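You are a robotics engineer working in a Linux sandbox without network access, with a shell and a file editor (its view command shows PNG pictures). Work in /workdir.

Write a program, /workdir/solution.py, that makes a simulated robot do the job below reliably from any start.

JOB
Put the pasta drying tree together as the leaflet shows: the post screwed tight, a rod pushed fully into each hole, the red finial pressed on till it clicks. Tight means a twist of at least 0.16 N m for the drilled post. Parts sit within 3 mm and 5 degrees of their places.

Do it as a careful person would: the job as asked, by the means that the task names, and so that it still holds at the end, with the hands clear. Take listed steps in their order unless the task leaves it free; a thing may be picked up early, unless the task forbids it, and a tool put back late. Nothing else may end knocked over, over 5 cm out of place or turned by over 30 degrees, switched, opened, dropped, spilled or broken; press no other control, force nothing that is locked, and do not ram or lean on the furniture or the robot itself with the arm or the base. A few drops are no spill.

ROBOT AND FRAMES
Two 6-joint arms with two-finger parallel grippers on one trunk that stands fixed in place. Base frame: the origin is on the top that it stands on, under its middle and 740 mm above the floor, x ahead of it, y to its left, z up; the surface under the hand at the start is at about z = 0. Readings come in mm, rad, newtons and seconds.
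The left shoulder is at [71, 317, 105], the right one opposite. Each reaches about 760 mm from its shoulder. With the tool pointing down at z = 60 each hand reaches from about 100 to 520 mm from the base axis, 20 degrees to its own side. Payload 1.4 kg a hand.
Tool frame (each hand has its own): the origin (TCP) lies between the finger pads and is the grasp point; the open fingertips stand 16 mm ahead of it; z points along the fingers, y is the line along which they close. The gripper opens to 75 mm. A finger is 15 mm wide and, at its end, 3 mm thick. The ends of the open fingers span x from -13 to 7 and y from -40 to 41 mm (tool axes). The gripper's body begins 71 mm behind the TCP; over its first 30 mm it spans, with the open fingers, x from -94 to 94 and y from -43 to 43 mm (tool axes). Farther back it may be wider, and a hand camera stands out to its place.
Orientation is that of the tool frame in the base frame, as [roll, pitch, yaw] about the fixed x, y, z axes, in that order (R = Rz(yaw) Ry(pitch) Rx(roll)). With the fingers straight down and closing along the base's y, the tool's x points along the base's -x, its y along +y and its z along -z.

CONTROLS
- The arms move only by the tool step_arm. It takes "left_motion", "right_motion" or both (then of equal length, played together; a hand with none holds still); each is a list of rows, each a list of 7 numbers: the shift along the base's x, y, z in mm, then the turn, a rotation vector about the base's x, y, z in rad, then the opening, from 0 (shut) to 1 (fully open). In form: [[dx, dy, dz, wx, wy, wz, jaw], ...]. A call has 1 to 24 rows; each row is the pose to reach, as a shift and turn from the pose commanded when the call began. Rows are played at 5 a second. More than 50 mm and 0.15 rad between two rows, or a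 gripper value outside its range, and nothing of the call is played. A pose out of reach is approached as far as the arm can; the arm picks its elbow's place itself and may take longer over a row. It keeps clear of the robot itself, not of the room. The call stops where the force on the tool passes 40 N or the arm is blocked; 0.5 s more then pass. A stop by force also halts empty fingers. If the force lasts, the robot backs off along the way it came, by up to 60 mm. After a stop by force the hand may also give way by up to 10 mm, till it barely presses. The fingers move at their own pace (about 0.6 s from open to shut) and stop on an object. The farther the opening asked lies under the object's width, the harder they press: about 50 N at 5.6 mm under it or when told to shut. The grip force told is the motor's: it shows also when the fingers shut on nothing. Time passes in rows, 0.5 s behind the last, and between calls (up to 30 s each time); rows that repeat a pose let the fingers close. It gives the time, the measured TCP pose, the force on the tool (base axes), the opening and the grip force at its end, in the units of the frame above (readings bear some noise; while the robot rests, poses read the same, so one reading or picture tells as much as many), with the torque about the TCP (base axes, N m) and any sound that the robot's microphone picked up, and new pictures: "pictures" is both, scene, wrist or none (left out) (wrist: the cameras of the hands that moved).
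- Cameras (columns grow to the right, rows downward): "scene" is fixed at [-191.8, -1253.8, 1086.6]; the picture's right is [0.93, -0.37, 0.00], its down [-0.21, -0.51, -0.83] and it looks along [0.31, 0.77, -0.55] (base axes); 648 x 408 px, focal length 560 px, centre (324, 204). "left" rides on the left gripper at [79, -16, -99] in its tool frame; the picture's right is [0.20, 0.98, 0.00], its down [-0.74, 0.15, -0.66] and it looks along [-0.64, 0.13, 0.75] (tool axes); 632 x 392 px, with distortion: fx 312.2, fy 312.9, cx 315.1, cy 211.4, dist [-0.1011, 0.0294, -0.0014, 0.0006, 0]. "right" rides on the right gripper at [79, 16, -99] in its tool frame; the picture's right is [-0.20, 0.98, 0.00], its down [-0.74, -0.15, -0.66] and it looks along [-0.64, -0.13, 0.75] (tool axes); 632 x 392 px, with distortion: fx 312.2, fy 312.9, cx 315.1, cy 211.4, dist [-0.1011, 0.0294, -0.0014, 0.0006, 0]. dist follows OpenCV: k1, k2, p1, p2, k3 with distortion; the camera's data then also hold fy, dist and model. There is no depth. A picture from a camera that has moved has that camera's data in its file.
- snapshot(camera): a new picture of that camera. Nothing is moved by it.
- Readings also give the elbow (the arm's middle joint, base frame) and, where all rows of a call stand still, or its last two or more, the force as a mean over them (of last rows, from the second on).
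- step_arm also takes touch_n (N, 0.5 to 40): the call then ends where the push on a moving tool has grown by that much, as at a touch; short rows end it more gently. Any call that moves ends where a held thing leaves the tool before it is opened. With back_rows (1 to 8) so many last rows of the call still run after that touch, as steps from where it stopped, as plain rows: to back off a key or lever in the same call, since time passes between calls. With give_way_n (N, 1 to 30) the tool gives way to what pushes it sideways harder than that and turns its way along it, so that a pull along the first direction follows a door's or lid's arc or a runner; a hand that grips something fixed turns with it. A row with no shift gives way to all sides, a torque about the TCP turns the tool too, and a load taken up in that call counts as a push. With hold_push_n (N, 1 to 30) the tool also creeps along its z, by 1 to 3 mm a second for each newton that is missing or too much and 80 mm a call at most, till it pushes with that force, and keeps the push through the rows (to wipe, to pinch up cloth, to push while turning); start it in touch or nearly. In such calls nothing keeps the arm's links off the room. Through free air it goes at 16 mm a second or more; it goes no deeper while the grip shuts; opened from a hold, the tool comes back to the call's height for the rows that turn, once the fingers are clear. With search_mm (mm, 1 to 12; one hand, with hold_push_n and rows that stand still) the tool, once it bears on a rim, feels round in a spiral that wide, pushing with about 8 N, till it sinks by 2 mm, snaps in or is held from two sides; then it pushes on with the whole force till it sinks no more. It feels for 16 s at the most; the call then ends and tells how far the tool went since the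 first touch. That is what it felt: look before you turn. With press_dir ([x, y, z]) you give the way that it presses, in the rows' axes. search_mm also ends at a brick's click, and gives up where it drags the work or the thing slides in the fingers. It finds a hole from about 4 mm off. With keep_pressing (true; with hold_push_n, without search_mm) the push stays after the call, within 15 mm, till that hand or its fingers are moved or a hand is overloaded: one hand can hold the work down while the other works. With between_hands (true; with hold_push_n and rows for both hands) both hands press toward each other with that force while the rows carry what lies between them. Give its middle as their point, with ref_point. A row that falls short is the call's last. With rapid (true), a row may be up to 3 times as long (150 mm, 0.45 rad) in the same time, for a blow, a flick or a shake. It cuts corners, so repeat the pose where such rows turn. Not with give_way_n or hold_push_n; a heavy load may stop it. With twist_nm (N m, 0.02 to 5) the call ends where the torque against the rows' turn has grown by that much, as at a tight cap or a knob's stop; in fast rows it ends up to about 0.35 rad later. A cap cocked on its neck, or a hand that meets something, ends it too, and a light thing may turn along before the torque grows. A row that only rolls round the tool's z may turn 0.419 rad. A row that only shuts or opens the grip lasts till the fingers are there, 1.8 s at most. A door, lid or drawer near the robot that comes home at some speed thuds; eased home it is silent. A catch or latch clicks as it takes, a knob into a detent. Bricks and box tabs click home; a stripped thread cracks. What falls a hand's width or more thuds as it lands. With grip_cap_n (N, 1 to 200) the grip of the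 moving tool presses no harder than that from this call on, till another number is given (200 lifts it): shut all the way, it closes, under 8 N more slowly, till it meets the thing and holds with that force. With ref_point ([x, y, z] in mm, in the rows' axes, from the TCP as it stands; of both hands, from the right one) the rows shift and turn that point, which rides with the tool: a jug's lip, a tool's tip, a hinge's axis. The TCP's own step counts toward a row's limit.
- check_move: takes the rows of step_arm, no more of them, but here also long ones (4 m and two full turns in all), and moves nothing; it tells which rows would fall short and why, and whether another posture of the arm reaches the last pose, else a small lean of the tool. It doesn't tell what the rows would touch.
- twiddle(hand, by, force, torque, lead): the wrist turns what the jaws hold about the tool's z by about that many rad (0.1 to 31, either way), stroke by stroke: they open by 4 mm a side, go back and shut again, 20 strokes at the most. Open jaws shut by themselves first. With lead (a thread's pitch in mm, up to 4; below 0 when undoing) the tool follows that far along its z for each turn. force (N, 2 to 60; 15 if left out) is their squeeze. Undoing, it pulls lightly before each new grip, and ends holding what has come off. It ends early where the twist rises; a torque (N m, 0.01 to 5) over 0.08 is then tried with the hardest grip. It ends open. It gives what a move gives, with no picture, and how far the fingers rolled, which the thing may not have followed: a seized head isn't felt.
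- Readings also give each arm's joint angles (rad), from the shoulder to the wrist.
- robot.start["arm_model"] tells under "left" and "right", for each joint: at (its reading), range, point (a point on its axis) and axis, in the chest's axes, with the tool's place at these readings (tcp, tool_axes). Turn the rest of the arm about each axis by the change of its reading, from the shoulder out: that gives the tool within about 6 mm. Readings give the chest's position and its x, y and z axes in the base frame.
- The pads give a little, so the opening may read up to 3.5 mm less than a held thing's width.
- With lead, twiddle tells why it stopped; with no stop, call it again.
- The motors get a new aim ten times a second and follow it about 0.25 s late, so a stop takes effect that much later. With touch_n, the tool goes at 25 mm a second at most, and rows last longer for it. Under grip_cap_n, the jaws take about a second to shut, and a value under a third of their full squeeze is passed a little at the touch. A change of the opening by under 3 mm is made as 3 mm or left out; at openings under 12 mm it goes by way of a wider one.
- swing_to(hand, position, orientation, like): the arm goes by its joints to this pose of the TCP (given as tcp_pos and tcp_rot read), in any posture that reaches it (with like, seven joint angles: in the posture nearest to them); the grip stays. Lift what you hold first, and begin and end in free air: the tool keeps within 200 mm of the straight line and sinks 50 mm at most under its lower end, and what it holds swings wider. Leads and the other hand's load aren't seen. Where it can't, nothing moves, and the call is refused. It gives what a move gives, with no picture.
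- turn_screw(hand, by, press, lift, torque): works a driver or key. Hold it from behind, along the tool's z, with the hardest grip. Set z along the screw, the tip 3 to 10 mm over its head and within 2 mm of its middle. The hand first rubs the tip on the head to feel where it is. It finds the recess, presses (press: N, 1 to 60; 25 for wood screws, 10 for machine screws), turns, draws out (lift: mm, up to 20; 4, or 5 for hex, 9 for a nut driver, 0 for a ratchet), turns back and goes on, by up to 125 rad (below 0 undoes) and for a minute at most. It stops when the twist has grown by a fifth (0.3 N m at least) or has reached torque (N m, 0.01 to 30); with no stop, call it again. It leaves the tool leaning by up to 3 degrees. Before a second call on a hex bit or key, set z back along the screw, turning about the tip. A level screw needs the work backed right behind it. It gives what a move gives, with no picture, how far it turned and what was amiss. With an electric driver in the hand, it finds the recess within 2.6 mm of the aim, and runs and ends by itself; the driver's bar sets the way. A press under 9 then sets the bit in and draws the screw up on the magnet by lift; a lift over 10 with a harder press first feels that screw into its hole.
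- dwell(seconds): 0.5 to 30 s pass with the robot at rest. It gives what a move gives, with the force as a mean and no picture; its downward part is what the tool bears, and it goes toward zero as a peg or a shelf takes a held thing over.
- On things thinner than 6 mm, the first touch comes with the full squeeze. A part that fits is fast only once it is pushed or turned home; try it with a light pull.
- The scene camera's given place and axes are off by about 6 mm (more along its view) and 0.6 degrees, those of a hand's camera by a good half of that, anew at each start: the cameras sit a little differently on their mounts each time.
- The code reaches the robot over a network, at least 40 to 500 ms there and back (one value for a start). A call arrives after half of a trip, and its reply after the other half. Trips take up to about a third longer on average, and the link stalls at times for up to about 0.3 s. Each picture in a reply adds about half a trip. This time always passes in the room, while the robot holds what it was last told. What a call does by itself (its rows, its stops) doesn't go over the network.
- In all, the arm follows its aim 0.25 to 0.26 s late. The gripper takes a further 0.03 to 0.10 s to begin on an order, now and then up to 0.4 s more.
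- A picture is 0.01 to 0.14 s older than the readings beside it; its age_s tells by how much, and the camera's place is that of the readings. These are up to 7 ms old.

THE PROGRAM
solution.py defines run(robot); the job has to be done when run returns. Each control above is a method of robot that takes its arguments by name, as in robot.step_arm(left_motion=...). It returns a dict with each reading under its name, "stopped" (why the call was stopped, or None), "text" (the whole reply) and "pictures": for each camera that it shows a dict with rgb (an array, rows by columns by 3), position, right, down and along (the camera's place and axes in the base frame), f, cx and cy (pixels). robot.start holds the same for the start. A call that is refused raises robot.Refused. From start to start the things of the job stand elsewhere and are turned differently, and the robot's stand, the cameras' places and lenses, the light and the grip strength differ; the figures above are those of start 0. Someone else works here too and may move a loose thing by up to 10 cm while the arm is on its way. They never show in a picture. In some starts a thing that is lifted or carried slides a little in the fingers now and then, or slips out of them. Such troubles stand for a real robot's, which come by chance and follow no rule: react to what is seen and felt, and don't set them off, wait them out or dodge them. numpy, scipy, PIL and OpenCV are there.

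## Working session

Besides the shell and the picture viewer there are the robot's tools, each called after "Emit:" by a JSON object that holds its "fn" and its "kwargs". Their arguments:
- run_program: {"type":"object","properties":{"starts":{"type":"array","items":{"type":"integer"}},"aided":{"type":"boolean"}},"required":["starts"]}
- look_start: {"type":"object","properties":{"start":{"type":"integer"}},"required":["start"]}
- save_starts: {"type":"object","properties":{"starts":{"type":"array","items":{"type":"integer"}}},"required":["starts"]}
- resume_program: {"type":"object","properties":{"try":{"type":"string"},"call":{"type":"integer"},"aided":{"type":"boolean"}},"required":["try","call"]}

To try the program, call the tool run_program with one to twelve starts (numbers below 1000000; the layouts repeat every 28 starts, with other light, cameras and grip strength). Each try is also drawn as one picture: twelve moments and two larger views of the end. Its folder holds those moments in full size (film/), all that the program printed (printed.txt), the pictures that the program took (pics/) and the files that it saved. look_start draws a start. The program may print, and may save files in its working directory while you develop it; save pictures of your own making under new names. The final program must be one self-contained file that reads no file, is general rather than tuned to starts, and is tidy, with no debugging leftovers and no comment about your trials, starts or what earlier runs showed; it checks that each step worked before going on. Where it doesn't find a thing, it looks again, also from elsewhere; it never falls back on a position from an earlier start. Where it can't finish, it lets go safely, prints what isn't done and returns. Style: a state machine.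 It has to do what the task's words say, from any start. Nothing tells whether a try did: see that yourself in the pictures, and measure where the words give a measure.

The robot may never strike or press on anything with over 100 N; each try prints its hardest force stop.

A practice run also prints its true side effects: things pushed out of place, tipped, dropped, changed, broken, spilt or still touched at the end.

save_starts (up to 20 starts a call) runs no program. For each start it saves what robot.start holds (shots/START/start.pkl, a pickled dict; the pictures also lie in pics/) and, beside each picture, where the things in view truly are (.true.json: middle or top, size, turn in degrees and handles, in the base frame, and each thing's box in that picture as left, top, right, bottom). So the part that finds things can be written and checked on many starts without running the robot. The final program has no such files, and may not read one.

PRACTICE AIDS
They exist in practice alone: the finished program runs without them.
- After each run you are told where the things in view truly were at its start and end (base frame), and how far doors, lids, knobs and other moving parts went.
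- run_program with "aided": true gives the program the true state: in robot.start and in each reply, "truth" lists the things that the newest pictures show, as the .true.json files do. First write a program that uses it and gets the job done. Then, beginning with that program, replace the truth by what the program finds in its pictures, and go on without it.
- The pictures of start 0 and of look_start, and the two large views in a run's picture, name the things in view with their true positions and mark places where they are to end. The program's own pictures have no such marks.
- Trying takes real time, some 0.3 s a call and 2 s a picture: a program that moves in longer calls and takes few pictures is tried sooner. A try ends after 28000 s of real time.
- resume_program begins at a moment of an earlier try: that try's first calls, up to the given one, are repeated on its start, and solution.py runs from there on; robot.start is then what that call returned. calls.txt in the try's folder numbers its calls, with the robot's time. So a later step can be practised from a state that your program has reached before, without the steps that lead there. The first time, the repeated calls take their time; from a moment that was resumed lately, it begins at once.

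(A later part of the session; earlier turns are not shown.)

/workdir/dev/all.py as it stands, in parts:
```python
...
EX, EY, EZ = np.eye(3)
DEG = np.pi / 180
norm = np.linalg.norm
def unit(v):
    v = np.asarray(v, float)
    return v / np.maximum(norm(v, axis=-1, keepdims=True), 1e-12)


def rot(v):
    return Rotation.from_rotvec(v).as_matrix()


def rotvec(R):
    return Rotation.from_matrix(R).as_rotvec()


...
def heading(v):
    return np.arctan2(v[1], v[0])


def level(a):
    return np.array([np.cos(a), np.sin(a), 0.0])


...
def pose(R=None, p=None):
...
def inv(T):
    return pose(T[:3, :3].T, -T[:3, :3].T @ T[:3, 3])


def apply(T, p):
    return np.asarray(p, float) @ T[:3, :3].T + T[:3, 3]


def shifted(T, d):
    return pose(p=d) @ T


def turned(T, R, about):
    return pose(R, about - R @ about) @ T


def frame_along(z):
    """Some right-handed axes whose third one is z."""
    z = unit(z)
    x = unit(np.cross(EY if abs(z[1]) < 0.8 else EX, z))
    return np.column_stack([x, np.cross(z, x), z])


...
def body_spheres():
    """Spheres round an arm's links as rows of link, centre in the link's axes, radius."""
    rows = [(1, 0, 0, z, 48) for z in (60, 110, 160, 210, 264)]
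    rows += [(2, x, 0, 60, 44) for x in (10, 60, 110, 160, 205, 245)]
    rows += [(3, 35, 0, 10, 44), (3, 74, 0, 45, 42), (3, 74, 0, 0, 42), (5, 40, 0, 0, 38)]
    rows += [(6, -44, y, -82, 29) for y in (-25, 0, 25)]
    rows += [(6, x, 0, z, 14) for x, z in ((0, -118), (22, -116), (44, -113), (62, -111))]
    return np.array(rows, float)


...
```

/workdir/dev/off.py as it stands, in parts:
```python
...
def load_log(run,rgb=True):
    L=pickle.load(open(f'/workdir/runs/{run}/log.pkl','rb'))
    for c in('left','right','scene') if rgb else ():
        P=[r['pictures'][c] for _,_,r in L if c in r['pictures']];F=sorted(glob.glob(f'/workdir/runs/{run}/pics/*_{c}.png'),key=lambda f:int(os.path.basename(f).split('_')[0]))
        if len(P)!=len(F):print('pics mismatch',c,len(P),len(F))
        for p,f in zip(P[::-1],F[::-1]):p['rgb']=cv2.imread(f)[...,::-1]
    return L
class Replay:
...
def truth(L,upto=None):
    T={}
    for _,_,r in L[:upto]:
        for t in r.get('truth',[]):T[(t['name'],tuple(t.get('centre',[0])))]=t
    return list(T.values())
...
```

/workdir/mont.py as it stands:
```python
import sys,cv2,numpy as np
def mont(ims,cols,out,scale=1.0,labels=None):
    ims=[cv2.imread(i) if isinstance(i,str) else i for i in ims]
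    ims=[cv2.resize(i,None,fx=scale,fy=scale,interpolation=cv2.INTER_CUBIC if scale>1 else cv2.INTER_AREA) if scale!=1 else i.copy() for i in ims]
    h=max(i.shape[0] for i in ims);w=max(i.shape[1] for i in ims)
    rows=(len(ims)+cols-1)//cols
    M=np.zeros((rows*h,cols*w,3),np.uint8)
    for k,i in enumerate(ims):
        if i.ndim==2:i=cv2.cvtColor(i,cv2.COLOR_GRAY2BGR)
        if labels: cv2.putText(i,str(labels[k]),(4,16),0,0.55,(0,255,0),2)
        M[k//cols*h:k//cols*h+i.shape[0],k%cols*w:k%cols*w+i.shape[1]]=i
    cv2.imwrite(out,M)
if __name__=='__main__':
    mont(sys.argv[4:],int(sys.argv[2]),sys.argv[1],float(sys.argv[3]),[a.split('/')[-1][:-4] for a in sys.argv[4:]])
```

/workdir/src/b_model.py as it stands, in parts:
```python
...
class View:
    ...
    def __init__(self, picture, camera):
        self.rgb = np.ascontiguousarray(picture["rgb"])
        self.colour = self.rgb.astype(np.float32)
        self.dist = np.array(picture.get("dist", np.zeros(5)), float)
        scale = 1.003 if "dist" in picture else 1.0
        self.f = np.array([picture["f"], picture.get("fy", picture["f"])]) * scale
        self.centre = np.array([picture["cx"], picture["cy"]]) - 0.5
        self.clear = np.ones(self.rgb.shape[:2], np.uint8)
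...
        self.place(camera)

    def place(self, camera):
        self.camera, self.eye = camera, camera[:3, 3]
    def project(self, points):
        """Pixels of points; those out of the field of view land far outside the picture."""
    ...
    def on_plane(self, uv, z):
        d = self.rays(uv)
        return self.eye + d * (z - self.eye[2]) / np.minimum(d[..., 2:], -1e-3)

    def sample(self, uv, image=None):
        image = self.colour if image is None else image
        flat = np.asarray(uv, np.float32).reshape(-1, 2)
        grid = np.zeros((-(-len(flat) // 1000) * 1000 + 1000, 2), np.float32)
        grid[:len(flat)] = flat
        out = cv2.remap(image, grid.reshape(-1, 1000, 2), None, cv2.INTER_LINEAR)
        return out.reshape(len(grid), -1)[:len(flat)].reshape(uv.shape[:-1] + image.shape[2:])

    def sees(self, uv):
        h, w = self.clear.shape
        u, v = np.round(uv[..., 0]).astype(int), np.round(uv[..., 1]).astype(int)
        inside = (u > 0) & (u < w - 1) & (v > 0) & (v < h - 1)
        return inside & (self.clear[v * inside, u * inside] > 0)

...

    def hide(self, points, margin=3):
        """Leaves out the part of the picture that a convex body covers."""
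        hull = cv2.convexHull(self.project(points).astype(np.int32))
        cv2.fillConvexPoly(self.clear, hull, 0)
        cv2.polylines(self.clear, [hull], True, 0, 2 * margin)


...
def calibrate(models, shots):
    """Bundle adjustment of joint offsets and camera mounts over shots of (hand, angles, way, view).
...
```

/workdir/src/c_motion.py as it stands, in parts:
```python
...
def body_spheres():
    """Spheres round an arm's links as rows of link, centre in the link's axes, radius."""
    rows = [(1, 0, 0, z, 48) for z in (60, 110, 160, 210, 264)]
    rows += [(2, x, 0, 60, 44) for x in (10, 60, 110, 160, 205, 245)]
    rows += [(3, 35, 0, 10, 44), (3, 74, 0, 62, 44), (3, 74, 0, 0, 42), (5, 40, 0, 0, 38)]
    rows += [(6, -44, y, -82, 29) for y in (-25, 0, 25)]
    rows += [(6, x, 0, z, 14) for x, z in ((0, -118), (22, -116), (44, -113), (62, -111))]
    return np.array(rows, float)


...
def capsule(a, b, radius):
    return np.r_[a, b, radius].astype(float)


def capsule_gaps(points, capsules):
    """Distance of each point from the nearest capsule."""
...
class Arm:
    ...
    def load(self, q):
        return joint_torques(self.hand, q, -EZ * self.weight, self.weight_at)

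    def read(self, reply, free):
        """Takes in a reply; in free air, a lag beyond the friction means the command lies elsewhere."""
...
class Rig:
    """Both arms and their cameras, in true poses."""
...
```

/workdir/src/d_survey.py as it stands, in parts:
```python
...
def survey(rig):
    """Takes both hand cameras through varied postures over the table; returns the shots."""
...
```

View /workdir/v/a.png

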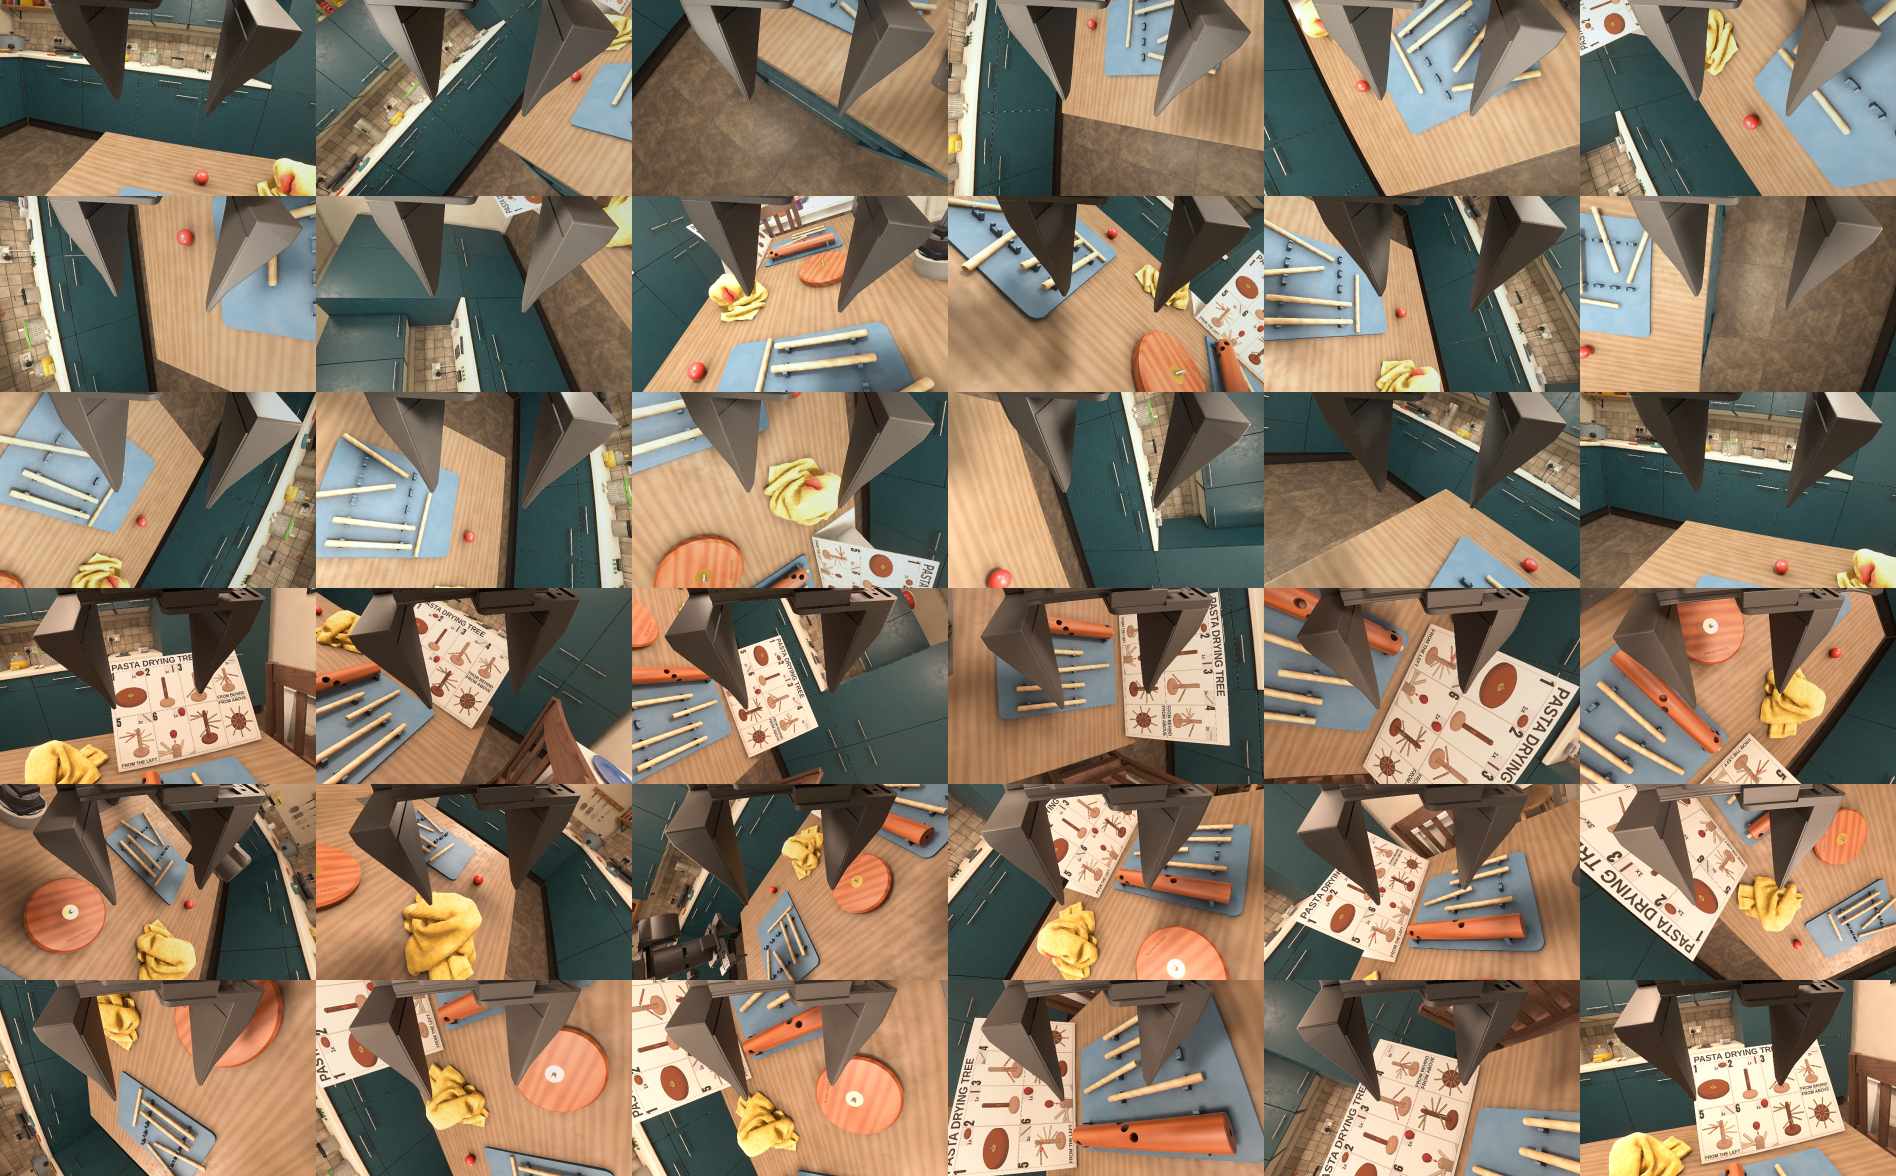

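View /workdir/v/b.png

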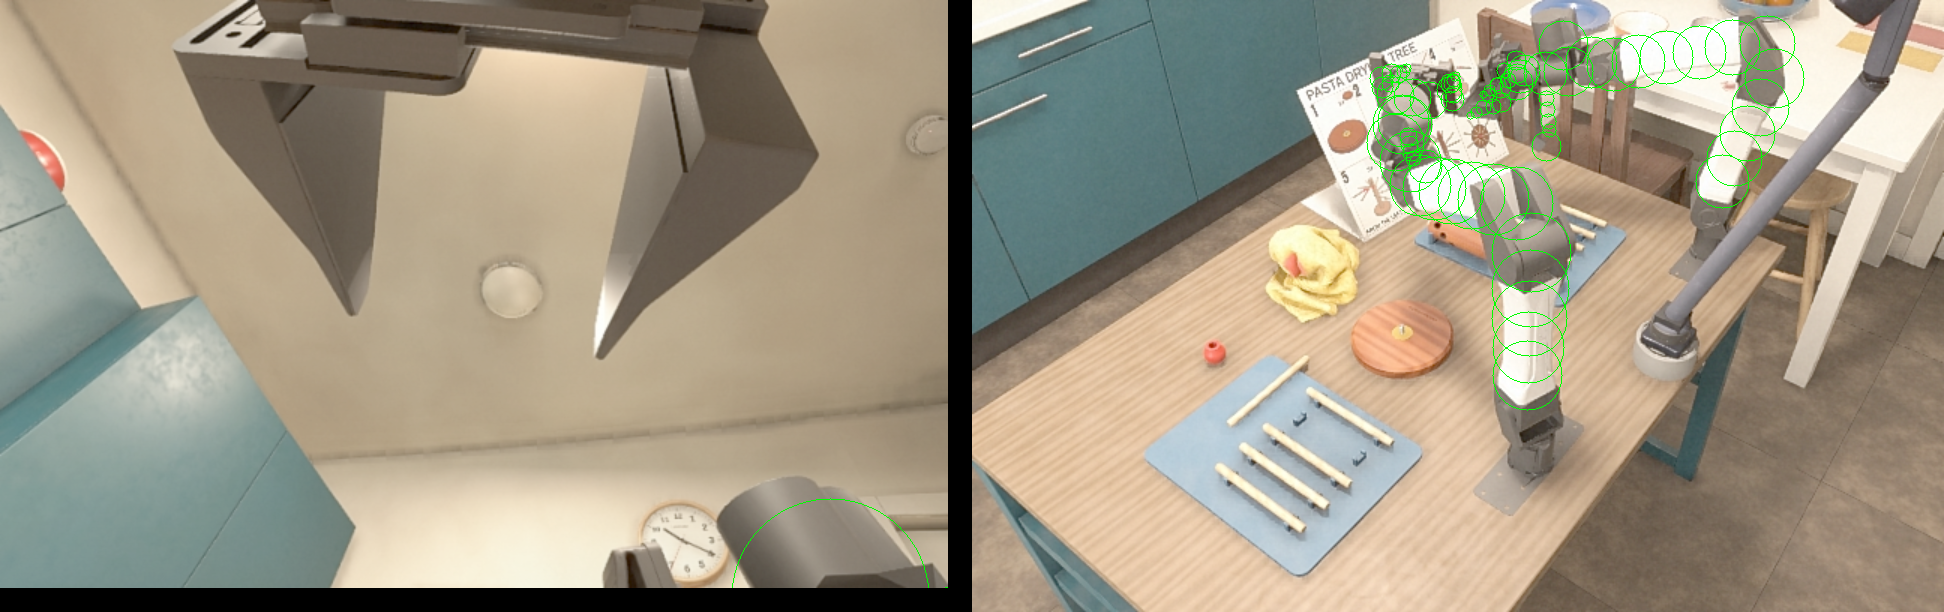

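```bash
cd /workdir; cat > src/e_vision.py <<'E'


# ----------------------------------------------------------------- the parts
# Each part has its own axes, with z along it. The origin is the middle of the foot's top face,
# the post's threaded end, the middle of a rod and the middle of the finial's ball.

FOOT_RADIUS, FOOT_HEIGHT, WASHER_RADIUS, STUD_LENGTH = 85.0, 24.0, 16.0, 16.0
POST_RADIUS, POST_LENGTH, PEG_LENGTH = 21.0, 275.0, 12.0
HOLES, HOLE_RADIUS, FIRST_HOLE, HOLE_RISE, HOLE_STEP, HOLE_TILT = 9, 7.0, 112.0, 18.0, 40 * DEG, 10 * DEG
HOLE_DEPTH = 20.0
ROD_RADIUS, ROD_LENGTH = 6.0, 170.0
BALL_RADIUS = 18.0


def hole_mouth(k):
    return POST_RADIUS * level(k * HOLE_STEP) + EZ * (FIRST_HOLE + k * HOLE_RISE)


def hole_axis(k):
    return level(k * HOLE_STEP) * np.cos(HOLE_TILT) + EZ * np.sin(HOLE_TILT)


def seated_rod(k, proud=0.0):
    return pose(frame_along(hole_axis(k)), hole_mouth(k) + hole_axis(k) * (ROD_LENGTH / 2 - HOLE_DEPTH + proud))


def rod_ends(T):
    return apply(T, [-EZ * ROD_LENGTH / 2, EZ * ROD_LENGTH / 2])


# An outline is an array (n, 3, 3) of points, each with its tangent and its direction out of the material.

def ring(count):
    a = (np.arange(count) + 0.5) * 2 * np.pi / count
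    return np.c_[np.cos(a), np.sin(a), np.zeros(count)]


def side_outline(eye, radius, z0, z1, count):
    swing = np.arccos(min(1.0, radius / max(norm(eye[:2]), 1e-6)))
    sides = [level(heading(eye) + s * swing) for s in (-1, 1)]
    return np.array([[radius * out + z * EZ, EZ, out] for out in sides for z in np.linspace(z0, z1, count)])


def rim_outline(eye, radius, z, up, count):
    out = ring(count)
    points = radius * out + z * EZ
    on_edge = (((eye - points) * out).sum(1) > 0) != ((eye[2] - z) * up > 0)
    return np.stack([points, np.cross(EZ, out), out + up * EZ], 1)[on_edge]


def moved_outline(T, outline):
    return outline @ T[:3, :3].T + np.outer([1, 0, 0], T[:3, 3])


def rod_outline(eye):
    half = ROD_LENGTH / 2
    return np.vstack([side_outline(eye, ROD_RADIUS, 4 - half, half - 4, 28)] +
                     [rim_outline(eye, ROD_RADIUS - 0.6, s * (half - 0.3), s, 12) for s in (-1, 1)])


def foot_outline(eye):
    out = ring(32)
    washer = np.stack([WASHER_RADIUS * out, np.cross(EZ, out), -out], 1)[out @ unit(eye * [1, 1, 0]) > -0.9]
    rims = np.vstack([rim_outline(eye, FOOT_RADIUS - 4, 0, 1, 60), rim_outline(eye, FOOT_RADIUS, -4, 1, 60)])
    bevel_seen = ((eye - rims[:, 0]) * rims[:, 2]).sum(1) > 0
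    return np.vstack([washer, rims[bevel_seen == (rims[:, 0, 2] < 0)]])


def hole_outline(eye, k):
    out = level(k * HOLE_STEP)
    across, circle = np.cross(EZ, out), ring(16)
    aside = HOLE_RADIUS * circle[:, :1]
    radial = np.sqrt(POST_RADIUS ** 2 - aside ** 2)
    rise = HOLE_RADIUS * circle[:, 1:2] / np.cos(HOLE_TILT) + (radial - POST_RADIUS) * np.tan(HOLE_TILT)
    points = radial * out + aside * across + (hole_mouth(k)[2] + rise) * EZ
    facing = (unit(eye - points) * points * [1, 1, 0]).sum(1) > 0.4 * POST_RADIUS
    return np.stack([points, np.roll(points, 1, 0) - np.roll(points, -1, 0), hole_mouth(k) - points], 1)[facing]


def post_outline(eye):
    return np.vstack([side_outline(eye, POST_RADIUS, 5, POST_LENGTH - 5, 40), rim_outline(eye, POST_RADIUS - 0.4, 0.4, -1, 24),
                      rim_outline(eye, POST_RADIUS - 0.4, POST_LENGTH - 0.4, 1, 24)] +
                     [hole_outline(eye, k) for k in range(HOLES)])


# ---------------------------------------------------- fitting parts to edges

def tint(colour):
    """Log ratios of green to red and blue to green, which shading changes little."""
    return np.diff(np.log(colour + 8), axis=-1)


def edge_offsets(view, outline, reach, bright):
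    """Looks across an outline for the true edge.

    Returns the points seen, their normals in the picture, the offsets in pixels and how distinct each edge is."""
    points = outline[:, 0]
    uv = view.project(points)
    normal = unit(view.project(points + 0.1 * unit(outline[:, 1])) - uv)[:, ::-1] * [1, -1]
    normal *= np.sign(((view.project(points + 0.1 * unit(outline[:, 2])) - uv) * normal).sum(1))[:, None]
    seen = view.sees(uv) & view.sees(uv + 3 * normal) & view.sees(uv - 3 * normal) & ~view.blocked(points)
    points, uv, normal = points[seen], uv[seen], normal[seen]
    if len(points) < 6:
        return points[:0], normal[:0], np.zeros(0), np.zeros(0)
    scale = view.f[0] / np.maximum((points - view.eye) @ view.camera[:3, 2], 30)
    span = np.clip(reach * scale, 1.5, 30)[:, None]
    steps = np.arange(-np.ceil(span.max()) - 3, np.ceil(span.max()) + 3.1, 0.5)
    line = uv[:, None] + steps[:, None] * normal[:, None]
    profile = sum(view.sample(line + s * (normal[:, None, ::-1] * [1, -1])) for s in (-1, 0, 1)) / 3
    inside = np.median(tint(view.sample(uv - normal * np.maximum(2.5, 4 * scale)[:, None])), 0)
    alike = np.exp(-((tint(profile) - inside) ** 2).sum(-1) / (2 * (0.1 + 0.2 * abs(inside[0])) ** 2))
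    light = np.log(profile[..., :2].sum(-1) + 30)
    inner, outer = slice(0, -10), slice(10, None)
    jump = norm(profile[:, 3:-7] - profile[:, 7:-3], axis=-1) / np.sqrt(profile[:, :].mean((1, 2))[:, None] + 20) / 10
    fitting = 0.1 * alike[:, inner] + np.maximum(alike[:, inner] - alike[:, outer], 0) + 0.02
    fitting += bright * alike[:, inner] * np.clip(light[:, inner] - light[:, outer], 0, 0.5)
    steps, row = steps[5:-5], np.arange(len(points))
    score = np.sqrt(jump) * fitting * np.exp(-0.5 * (steps / span) ** 2) * (abs(steps) <= span) * view.sees(line[:, outer])
    best = score.argmax(1)
    distinct = np.clip(score[row, best] / 0.15, 0, 1)
    near = np.clip(best[:, None] + np.arange(-2, 3), 1, len(steps) - 2)
    best = near[row, jump[row[:, None], near].argmax(1)]
    a, b, c = (jump[row, best + i] for i in (-1, 0, 1))
    return points, normal, steps[best] + 0.5 * np.clip((c - a) / np.maximum(2 * (2 * b - a - c), 1e-6), -1, 1), distinct


class Fit:
    """A part's pose with its covariance in the part's axes, and the share and count of edge points that agree."""

    def __init__(self, T, cov, share, count):
        self.T, self.cov, self.share, self.count = T, cov, share, count


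def fit(views, outline, T0, spread, reaches=(6, 4, 2, 1.5), bright=0.0, about=(0, 0, 0)):
    """Moves a part until its outline lies on the edges in the views.

    spread is how far it may be from T0: shifts and turns about a point, in the part's axes."""
    x, about, prior = np.zeros(6), np.asarray(about, float), np.diag(np.asarray(spread, float) ** -2)
    T = T0
    for reach in reaches:
        rows, offsets, weights, noises = [], [], [], []
        for view in views:
            points, normal, offset, distinct = edge_offsets(
                view, moved_outline(T, outline(apply(inv(T), view.eye))), reach, bright)
            if not len(points):
                continue
            slope = ((view.project(points[:, None] + 0.05 * T[:3, :3].T) - view.project(points)[:, None]) *
                     normal[:, None]).sum(-1) / 0.05
            rows.append(np.c_[slope, np.cross(apply(inv(T), points) - about, slope)])
            offsets.append(offset)
            weights.append(distinct)
            noises.append(np.hypot(0.6, view.doubt * norm(slope, axis=1)))
        if not rows:
            return Fit(T, np.linalg.inv(prior), 0.0, 0)
        J, offset, weight, noise = (np.concatenate(a) for a in (rows, offsets, weights, noises))
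        dx = np.zeros(6)
        for wide in (reach, reach / 2, reach / 4, reach / 8, 0, 0):
            miss = (offset - J @ dx) / np.hypot(noise, wide * norm(J[:, :3], axis=1))
            w = weight / noise ** 2 / (1 + (miss / 1.5) ** 2) ** 2 / 4
            H = J.T @ (w[:, None] * J) + prior
            dx = np.linalg.solve(H, J.T @ (w * offset) - prior @ x)
        x += dx
        T = T @ shifted(turned(np.eye(4), rot(dx[3:]), about), dx[:3])
    agree = (abs(miss) < 2) & (weight > 0.3)
    return Fit(T, np.linalg.inv(H), float(agree.mean()), int(agree.sum()))


# ------------------------------------------------- finding parts on the table

def ramp(x, a, b):
    return np.clip((x - a) / (b - a), 0, 1)


def stained(colour):
    """How much a colour looks like the orange wood of the foot and the post."""
    t = tint(colour)
    return ramp(t[..., 0], -0.33, -0.45) * ramp(t[..., 1] - 0.15 * t[..., 0], 0.0, -0.08)


def red(colour):
    t = tint(colour)
    return ramp(t[..., 0], -0.45, -0.7) * ramp(t[..., 1] - 0.3 * t[..., 0], -0.05, 0.05)


def vote(views, points, measure, least=1.0):
    """The mean of a measure of colour over the views that see each point."""
    total, count = np.zeros(points.shape[:-1]), np.zeros(points.shape[:-1])
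    for view in views:
        uv = view.project(points)
        seen = view.sees(uv)
        total += seen * measure(view.sample(uv))
        count += seen
    return total / np.maximum(count, least)


def table_grid(step, z, middle=(420, 0), half=(400, 860)):
    x, y = np.meshgrid(*(m + np.arange(-h, h + 0.1, step) for m, h in zip(middle, half)), indexing="ij")
    return np.stack([x, y, np.full(x.shape, float(z))], -1)


def disc(radius):
    a = np.arange(-int(radius), int(radius) + 1)
    mask = (np.hypot(a, a[:, None]) <= radius).astype(float)
    return mask / mask.sum()


def peaks(score, size, floor, most):
    found = np.argwhere((score == ndimage.maximum_filter(score, size)) & (score > floor))
    return [tuple(i) for i in sorted(found, key=lambda i: -score[tuple(i)])[:most]]


def find_foot(views):
    grid = table_grid(5, FOOT_HEIGHT)
    wood = vote(views, grid, stained, min(2, len(views)))
    score = 2 * cv2.filter2D(wood, -1, disc(17)) - 1.3 * cv2.filter2D(wood, -1, disc(24))
    fits = [fit(views, foot_outline, pose(p=grid[i]), [20, 20, 6, 0.015, 0.015, 1e-4], (16, 10, 5, 3, 2))
            for i in peaks(score, 21, 0.25, 4)]
    return max((f for f in fits if f.share > 0.45 and f.count > 25), key=lambda f: f.count * f.share, default=None)


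def hole_contrast(views, T, turns, holes=range(HOLES)):
    """For each turn of the post about its axis, how well dark spots lie where its holes would be."""
    around = np.add.outer(turns, np.array(holes) * HOLE_STEP)[..., None] + np.array([0, 0.15, -0.15, 0, 0, 0, 0])
    z = (FIRST_HOLE + np.array(holes) * HOLE_RISE)[:, None] + np.array([0, 0, 0, 3, -3, 12, -12])
    out = np.stack([np.cos(around), np.sin(around), 0 * around], -1)
    points = apply(T, POST_RADIUS * out + z[..., None] * EZ)
    total = np.zeros(len(turns))
    for view in views:
        uv = view.project(points)
        light = np.log(view.sample(uv)[..., 0] + 8)
        facing = ramp((unit(view.eye - points[:, :, 0]) * (out[:, :, 0] @ T[:3, :3].T)).sum(-1), 0.3, 0.6)
        dark = np.clip(light[..., 5:].min(-1) - light[..., :5].mean(-1), 0, 0.8) - 0.15
        total += (dark * facing * view.sees(uv).all(-1) * ~view.blocked(points[:, :, 0])).sum(1)
    return total


def with_holes(views, T, holes=range(HOLES)):
    turns = np.arange(0, 360, 3) * DEG
    contrast = hole_contrast(views, T, turns, holes)
    return contrast.max(), T @ pose(rot(EZ * turns[contrast.argmax()]))


def bar(length, width, a):
    r = np.arange(-int(length / 2 + width), int(length / 2 + width) + 1)
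    along, across = r[:, None] * np.cos(a) + r * np.sin(a), r * np.cos(a) - r[:, None] * np.sin(a)
    mask = ramp(abs(along), length / 2 + 0.5, length / 2 - 0.5) * ramp(abs(across), width / 2 + 0.5, width / 2 - 0.5)
    return mask / mask.sum()


def find_lying_post(views):
    grid, turns = table_grid(5, 30), np.arange(0, 180, 4) * DEG
    wood = vote(views, grid, stained, min(2, len(views)))
    score = np.array([cv2.filter2D(wood, -1, 1.6 * (bar(55, 8, a) - bar(61, 20, a))) for a in turns])
    middle, fits = EZ * POST_LENGTH / 2, []
    for i in peaks(score.max(0), 21, 0.2, 4):
        T = pose(frame_along(level(turns[score[(slice(None), *i)].argmax()])), grid[i]) @ pose(p=-middle)
        spread = [15, 15, 20, 0.08, 0.08, 0.2]
        rough = fit(views, lambda eye: side_outline(eye, POST_RADIUS, 25, POST_LENGTH - 25, 30), T, spread, (14, 8, 4), about=middle)
        if rough.share > 0.3:
            ways = [rough.T @ turned(pose(p=EZ * slide), rot(EX * flip), middle)
                    for flip in (0, np.pi) for slide in range(-24, 25, 4)]
            contrast, T = max((with_holes(views, way) for way in ways), key=lambda found: found[0])
            if contrast > 0.6:
                fits.append(fit(views, post_outline, T, spread, (4, 3, 2), about=middle))
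    return max((f for f in fits if f.share > 0.4 and f.count > 30), key=lambda f: f.count * f.share, default=None)


def paleness(colour):
    light = np.log(colour + 15)
    return light[..., 1] + 0.3 * (light[..., 0] - light[..., 2])


def rod_streaks(view):
    """Pale streaks of a rod's size in one view, as pairs of ends at a middling height."""
    step, height = 2.5, 18.0
    reach = min(400.0, 2.2 * (view.eye[2] - height))
    grid = table_grid(step, height, view.eye[:2], (reach, reach))
    uv = view.project(grid)
    seen = view.sees(uv) & (norm(grid[..., :2] - view.eye[:2], axis=-1) < reach)
    flat = np.dstack([cv2.GaussianBlur(paleness(view.sample(uv)), (0, 0), 0.7), seen]).astype(np.float32)
    size, turns, scores = flat.shape[0], np.arange(0, 180, 4), []
    for a in turns:
        M = cv2.getRotationMatrix2D(((size - 1) / 2, (size - 1) / 2), float(-a), 1)
        pale, known = cv2.split(cv2.warpAffine(flat, M, (size, size)))
        flanks = [np.minimum(np.roll(pale, 4 * s, 1), np.roll(pale, 6 * s, 1)) for s in (-1, 1)]
        ridge = np.clip(pale - np.maximum(*flanks), -0.1, 0.3) * known * np.roll(known, 6, 1) * np.roll(known, -6, 1)
        scores.append(cv2.warpAffine(cv2.blur(ridge, (3, 56)), M, (size, size), flags=cv2.WARP_INVERSE_MAP | cv2.INTER_LINEAR))
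    scores = np.array(scores)
    best = scores.max(0)
    return [(best[i], grid[i] + np.outer([-60, 60], level(turns[scores[(slice(None), *i)].argmax()] * DEG)))
            for i in peaks(best, 11, 0.07, 14)]


def rod_contrast(views, points, way):
    """How much paler than both its flanks a rod through these points would be, and the views that tell."""
    total, count = np.zeros(points.shape[:-1]), np.zeros(points.shape[:-1])
    for view in views:
        aside = unit(np.cross(way, view.eye - points))
        uv = view.project(points + np.multiply.outer([-9.5, -2.5, 2.5, 9.5], aside))
        pale, seen = paleness(view.sample(uv)), view.sees(uv).all(0)
        total += seen * np.clip(pale[1:3].mean(0) - np.maximum(pale[0], pale[3]), -0.1, 0.3)
        count += seen
    return total, count


def nearest_views(views, points, most):
    scores = [v.sees(v.project(points)).mean() * unit(v.eye - points.mean(0))[2] ** 2 / norm(v.eye - points.mean(0))
              for v in views]
    return [views[i] for i in np.argsort(scores)[::-1][:most] if scores[i] > 0]


def rod_from_streak(view, ends, views):
    views = nearest_views(views, np.linspace(*ends, 7), 8)
    heights = np.array([(a, b) for a in range(2, 45, 3) for b in range(2, 45, 3) if abs(a - b) < 28], float)
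    options = view.eye + (ends - view.eye) * ((heights - view.eye[2]) / (ends[:, 2] - view.eye[2]))[..., None]
    ways = unit(options[:, 1] - options[:, 0])
    total, _ = rod_contrast(views, np.linspace(options[:, 0], options[:, 1], 14), ways)
    best = (total.sum(0) - 0.002 * (abs(heights - 18).sum(1) + abs(heights[:, 0] - heights[:, 1]))).argmax()
    T = pose(frame_along(ways[best]), options[best].mean(0))
    spread = [8, 8, 15, 0.1, 0.1, 1e-4]
    rough = fit(views, lambda eye: side_outline(eye, ROD_RADIUS, -60, 60, 16), T, spread, (5, 3), 1.0)
    if rough.share < 0.3:
        return None
    slides = np.arange(-200, 201, 2.5)
    total, count = rod_contrast(views, apply(rough.T, np.outer(slides, EZ)), rough.T[:3, 2])
    gain = ndimage.uniform_filter1d((total - 0.07 * count) / np.maximum(count, 1), 68, mode="constant")
    found = fit(views, rod_outline, rough.T @ pose(p=EZ * slides[gain.argmax()]), spread, (5, 3, 2), 1.0)
    axis = np.linspace(*rod_ends(found.T), 20)
    green, blue = (np.median(vote(views, axis, lambda c, i=i: tint(c)[..., i])) for i in (0, 1))
    beech = -0.42 < green < 0.05 and -0.65 < blue < -0.06
    return found if beech and gain.max() > 0.02 and found.share > 0.5 and found.count > 25 and -6 < axis[:, 2].min() < 45 else None


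def same_rod(A, B):
    return np.median(norm(apply(inv(A), np.linspace(*rod_ends(B), 9))[:, :2], axis=1)) < 9 and abs(apply(inv(A), B[:3, 3])[2]) < 150


def find_rods(views, most=40):
    streaks = sorted(((score, i, ends) for i, v in enumerate(views) for score, ends in rod_streaks(v)), key=lambda s: -s[0])
    found = []
    for _, i, ends in streaks:
        line = np.linspace(ends.mean(0), ends.mean(0) + unit(views[i].eye - ends.mean(0)) * 90, 30) - \
            unit(views[i].eye - ends.mean(0)) * 35
        if found and capsule_gaps(line, [capsule(*rod_ends(f.T), 0) for f in found]).min() < 9:
            continue
        rod = rod_from_streak(views[i], ends, views)
        if rod is not None:
            twins = [f for f in found if same_rod(f.T, rod.T)]
            found = [f for f in found if f not in twins] + [max(twins + [rod], key=lambda f: f.count * f.share)]
        most -= 1
        if not most:
            break
    return found


def ball_outline(eye):
    distance = max(norm(eye), BALL_RADIUS + 1)
    out = ring(36) @ frame_along(eye).T
    points = BALL_RADIUS * (out * np.sqrt(1 - (BALL_RADIUS / distance) ** 2) + unit(eye) * BALL_RADIUS / distance)
    return np.stack([points, np.cross(eye, out), out], 1)


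def find_ball(views):
    """The finial as a red ball that lies on the table or on a board."""
    guesses = []
    for view in views:
        mask = cv2.morphologyEx((red(cv2.blur(view.colour, (3, 3))) > 0.5).astype(np.uint8), cv2.MORPH_OPEN, np.ones((3, 3)))
        for blob in cv2.findContours(mask, cv2.RETR_EXTERNAL, cv2.CHAIN_APPROX_NONE)[0]:
            if len(blob) > 20:
                middle = view.on_plane(np.array(cv2.minEnclosingCircle(blob)[0]), 22)
                size = norm(np.cross(view.rays(blob[:, 0]), middle - view.eye), axis=1)
                if 13 < size.max() < 28 and norm(middle[:2]) < 1100:
                    guesses.append((size.std() + norm(middle - view.eye) / 100, middle))
    fits, tried = [], []
    for _, middle in sorted(guesses, key=lambda g: g[0]):
        if len(tried) < 12 and all(norm(middle - other) > 10 for other in tried):
            tried.append(middle)
            near = nearest_views(views, middle + 18 * ring(6), 8)
            ball = fit(near, ball_outline, pose(p=middle), [20, 20, 8, 1e-4, 1e-4, 1e-4], (10, 6, 3, 2))
            centre = ball.T[:3, 3]
            rings = [(v, centre + np.multiply.outer([10, 27], ring(16) @ frame_along(v.eye - centre).T)) for v in near]
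            counts = sum(v.sees(v.project(p)).sum(1) for v, p in rings) + np.full(2, 1e-6)
            within, beyond = sum(vote([v], p, red).sum(1) for v, p in rings) / counts
            if within - beyond > 0.55 and ball.share > 0.45 and ball.count > 14 and 5 < centre[2] < 60:
                fits.append(ball)
    return max(fits, key=lambda f: f.count * f.share, default=None)


def upright(views):
    """The direction that the room's upright edges share, which is close to the arms' own z."""
    planes, lengths = [], []
    for view in views:
        lines = cv2.createLineSegmentDetector().detect(cv2.cvtColor(view.rgb, cv2.COLOR_RGB2GRAY))[0]
        lines = np.zeros((0, 2, 2)) if lines is None else lines.reshape(-1, 2, 2).astype(float)
        lines = lines[(norm(lines[:, 0] - lines[:, 1], axis=1) > 30) & view.sees(lines).all(1)]
        if len(lines):
            rays = view.rays(lines)
            planes.append(unit(np.cross(rays[:, 0], rays[:, 1])))
            lengths.append(norm(lines[:, 0] - lines[:, 1], axis=1))
    lean = np.zeros(2)
    if planes:
        planes, lengths = np.vstack(planes), np.concatenate(lengths)
        for tolerance in (0.02, 0.012, 0.008, 0.005, 0.004, 0.004):
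            w = np.minimum(lengths / 80, 1) ** 2 / (1 + (planes @ np.r_[lean, 1] / tolerance) ** 2) ** 2
            lean = -np.linalg.solve(planes[:, :2].T @ (w[:, None] * planes[:, :2]) + 0.3 * np.eye(2),
                                    planes[:, :2].T @ (w * planes[:, 2]))
    return unit(np.r_[lean, 1])
E
python3 - <<'E'
s=open('/workdir/src/b_model.py').read()
s=s.replace("""        self.place(camera)

    def place""","""        self.screens, self.doubt = np.zeros((0, 4)), 0.5
        self.place(camera)

    def place""")
s=s.replace('''    def hide(self, points, margin=3):''','''    def blocked(self, points):
        """Which points lie behind one of the spheres known to stand in the way."""
        sight, centres = points - self.eye, self.screens[:, :3] - self.eye
        along = unit(sight) @ centres.T
        return (((centres ** 2).sum(1) - along ** 2 < self.screens[:, 3] ** 2) & (along > 0) &
                (along < norm(sight, axis=-1, keepdims=True))).any(-1)

    def hide(self, points, margin=3):''')
open('/workdir/src/b_model.py','w').write(s)
s=open('/workdir/src/c_motion.py').read()
s=s.replace("(3, 74, 0, 45, 42)","(3, 74, 0, 62, 44)")
open('/workdir/src/c_motion.py','w').write(s)
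E
cat >> dev/off.py <<'E'
def surveyed(run):
    f=f'/workdir/dev/cache_{run}.pkl';L=load_log(run)
    rig=Rig(Replay(L));shots=survey(rig);views=[s[3] for s in shots]
    if not os.path.exists(f):
        calibrate({h:a.model for h,a in rig.arms.items()},shots);pickle.dump(([v.camera for v in views],DBG),open(f,'wb'))
    C,D=pickle.load(open(f,'rb'))
    for v,c in zip(views,C):v.place(c)
    return L,views,D
def align(A,B):
    A,B=np.array(A),np.array(B);R=Rotation.align_vectors(B-B.mean(0),A-A.mean(0))[0].as_matrix();return pose(R,B.mean(0)-R@A.mean(0))
E
cat > dev/t2.py <<'E'
exec(open('dev/off.py').read())
for run in sys.argv[1:]:
    L,views,D=surveyed(run);tr=truth(L,56);ts=[time.time()]
    up=upright(views);ts.append(time.time());foot=find_foot(views);ts.append(time.time());post=find_lying_post(views);ts.append(time.time());rods=find_rods(views);ts.append(time.time());ball=find_ball(views);ts.append(time.time())
    items=[('pasta tree foot',foot,[0,0,-4]),('drilled post',post,[0,0,143.5]),('red finial',ball,[0,0,0])]+[('beech rod',r,[0,0,0]) for r in rods]
    A=[apply(f.T,o) for _,f,o in items];B=[min((np.array(t['centre']) for t in tr if t['name']==n),key=lambda c:norm(c-a)) for (n,_,_),a in zip(items,A)]
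    ok=norm(np.array(A)-B,axis=1)<30;G=align(np.array(A)[ok],np.array(B)[ok])
    print(run,np.diff(ts),'up',up*1000,'true up',G[2,:3]*1000,'G',G[:3,3],rotvec(G[:3,:3])*1000)
    for (n,f,o),a,b in zip(items,A,B):print('  ',n[-6:],b,apply(G,a)-b,round(f.share,2),f.count,G[:3,:3]@f.T[:3,2]*100)
    pickle.dump((foot.T,post.T,ball.T,[r.T for r in rods]),open(f'dev/found_{run}.pkl','wb'))
E
OMP_NUM_THREADS=1 timeout 500 python3 dev/t2.py 007_start3 007_start8 007_start17
```

```text
Traceback (most recent call last):
  File "/workdir/dev/t2.py", line 4, in <module>
    up=upright(views);ts.append(time.time());foot=find_foot(views);ts.append(time.time());post=find_lying_post(views);ts.append(time.time());rods=find_rods(views);ts.append(time.time());ball=find_ball(views);ts.append(time.time())
                                                                                               ~~~~~~~~~~~~~~~^^^^^^^
  File "/workdir/dev/all.py", line 911, in find_lying_post
    score = np.array([cv2.filter2D(wood, -1, 1.6 * (bar(55, 8, a) - bar(61, 20, a))) for a in turns])
                                                    ~~~~~~~~~~~~~~^~~~~~~~~~~~~~~~
ValueError: operands could not be broadcast together with shapes (71,71) (101,101) 
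```

```bash
cd /workdir; ls; ls src dev runs; wc -l src/*.py dev/*.py
```

```text
dev
lay.py
mont.py
pics
runs
shots
solution.py
src
start0
v
dev:
all.py
an1.py
an2.py
an3.py
an4.py
an5.py
an6.py
an7.py
cache_007_start3.pkl
guard.py
kin0.py
mock0.py
off.py
poses.py
poses_left.pkl
poses_right.pkl
rec.py
sfm.py
sfm1.pkl
sfm25.pkl
sfm3.pkl
sfm9.pkl
t1.py
t2.py
x0.py
x1.py

runs:
003_start1
004_start1
005_start1
005_start3
005_start9
006_start1
006_start25
006_start3
006_start9
007_start17
007_start3
007_start8

src:
a_geom.py
b_model.py
c_motion.py
d_survey.py
e_vision.py
   162 src/a_geom.py
   281 src/b_model.py
   180 src/c_motion.py
    35 src/d_survey.py
   407 src/e_vision.py
  1065 dev/all.py
    12 dev/an1.py
    48 dev/an2.py
    38 dev/an3.py
    23 dev/an4.py
    33 dev/an5.py
    49 dev/an6.py
    15 dev/an7.py
    14 dev/guard.py
    15 dev/kin0.py
    12 dev/mock0.py
    43 dev/off.py
    44 dev/poses.py
    16 dev/rec.py
    88 dev/sfm.py
    13 dev/t1.py
    10 dev/t2.py
    20 dev/x0.py
    26 dev/x1.py
  2649 total
```

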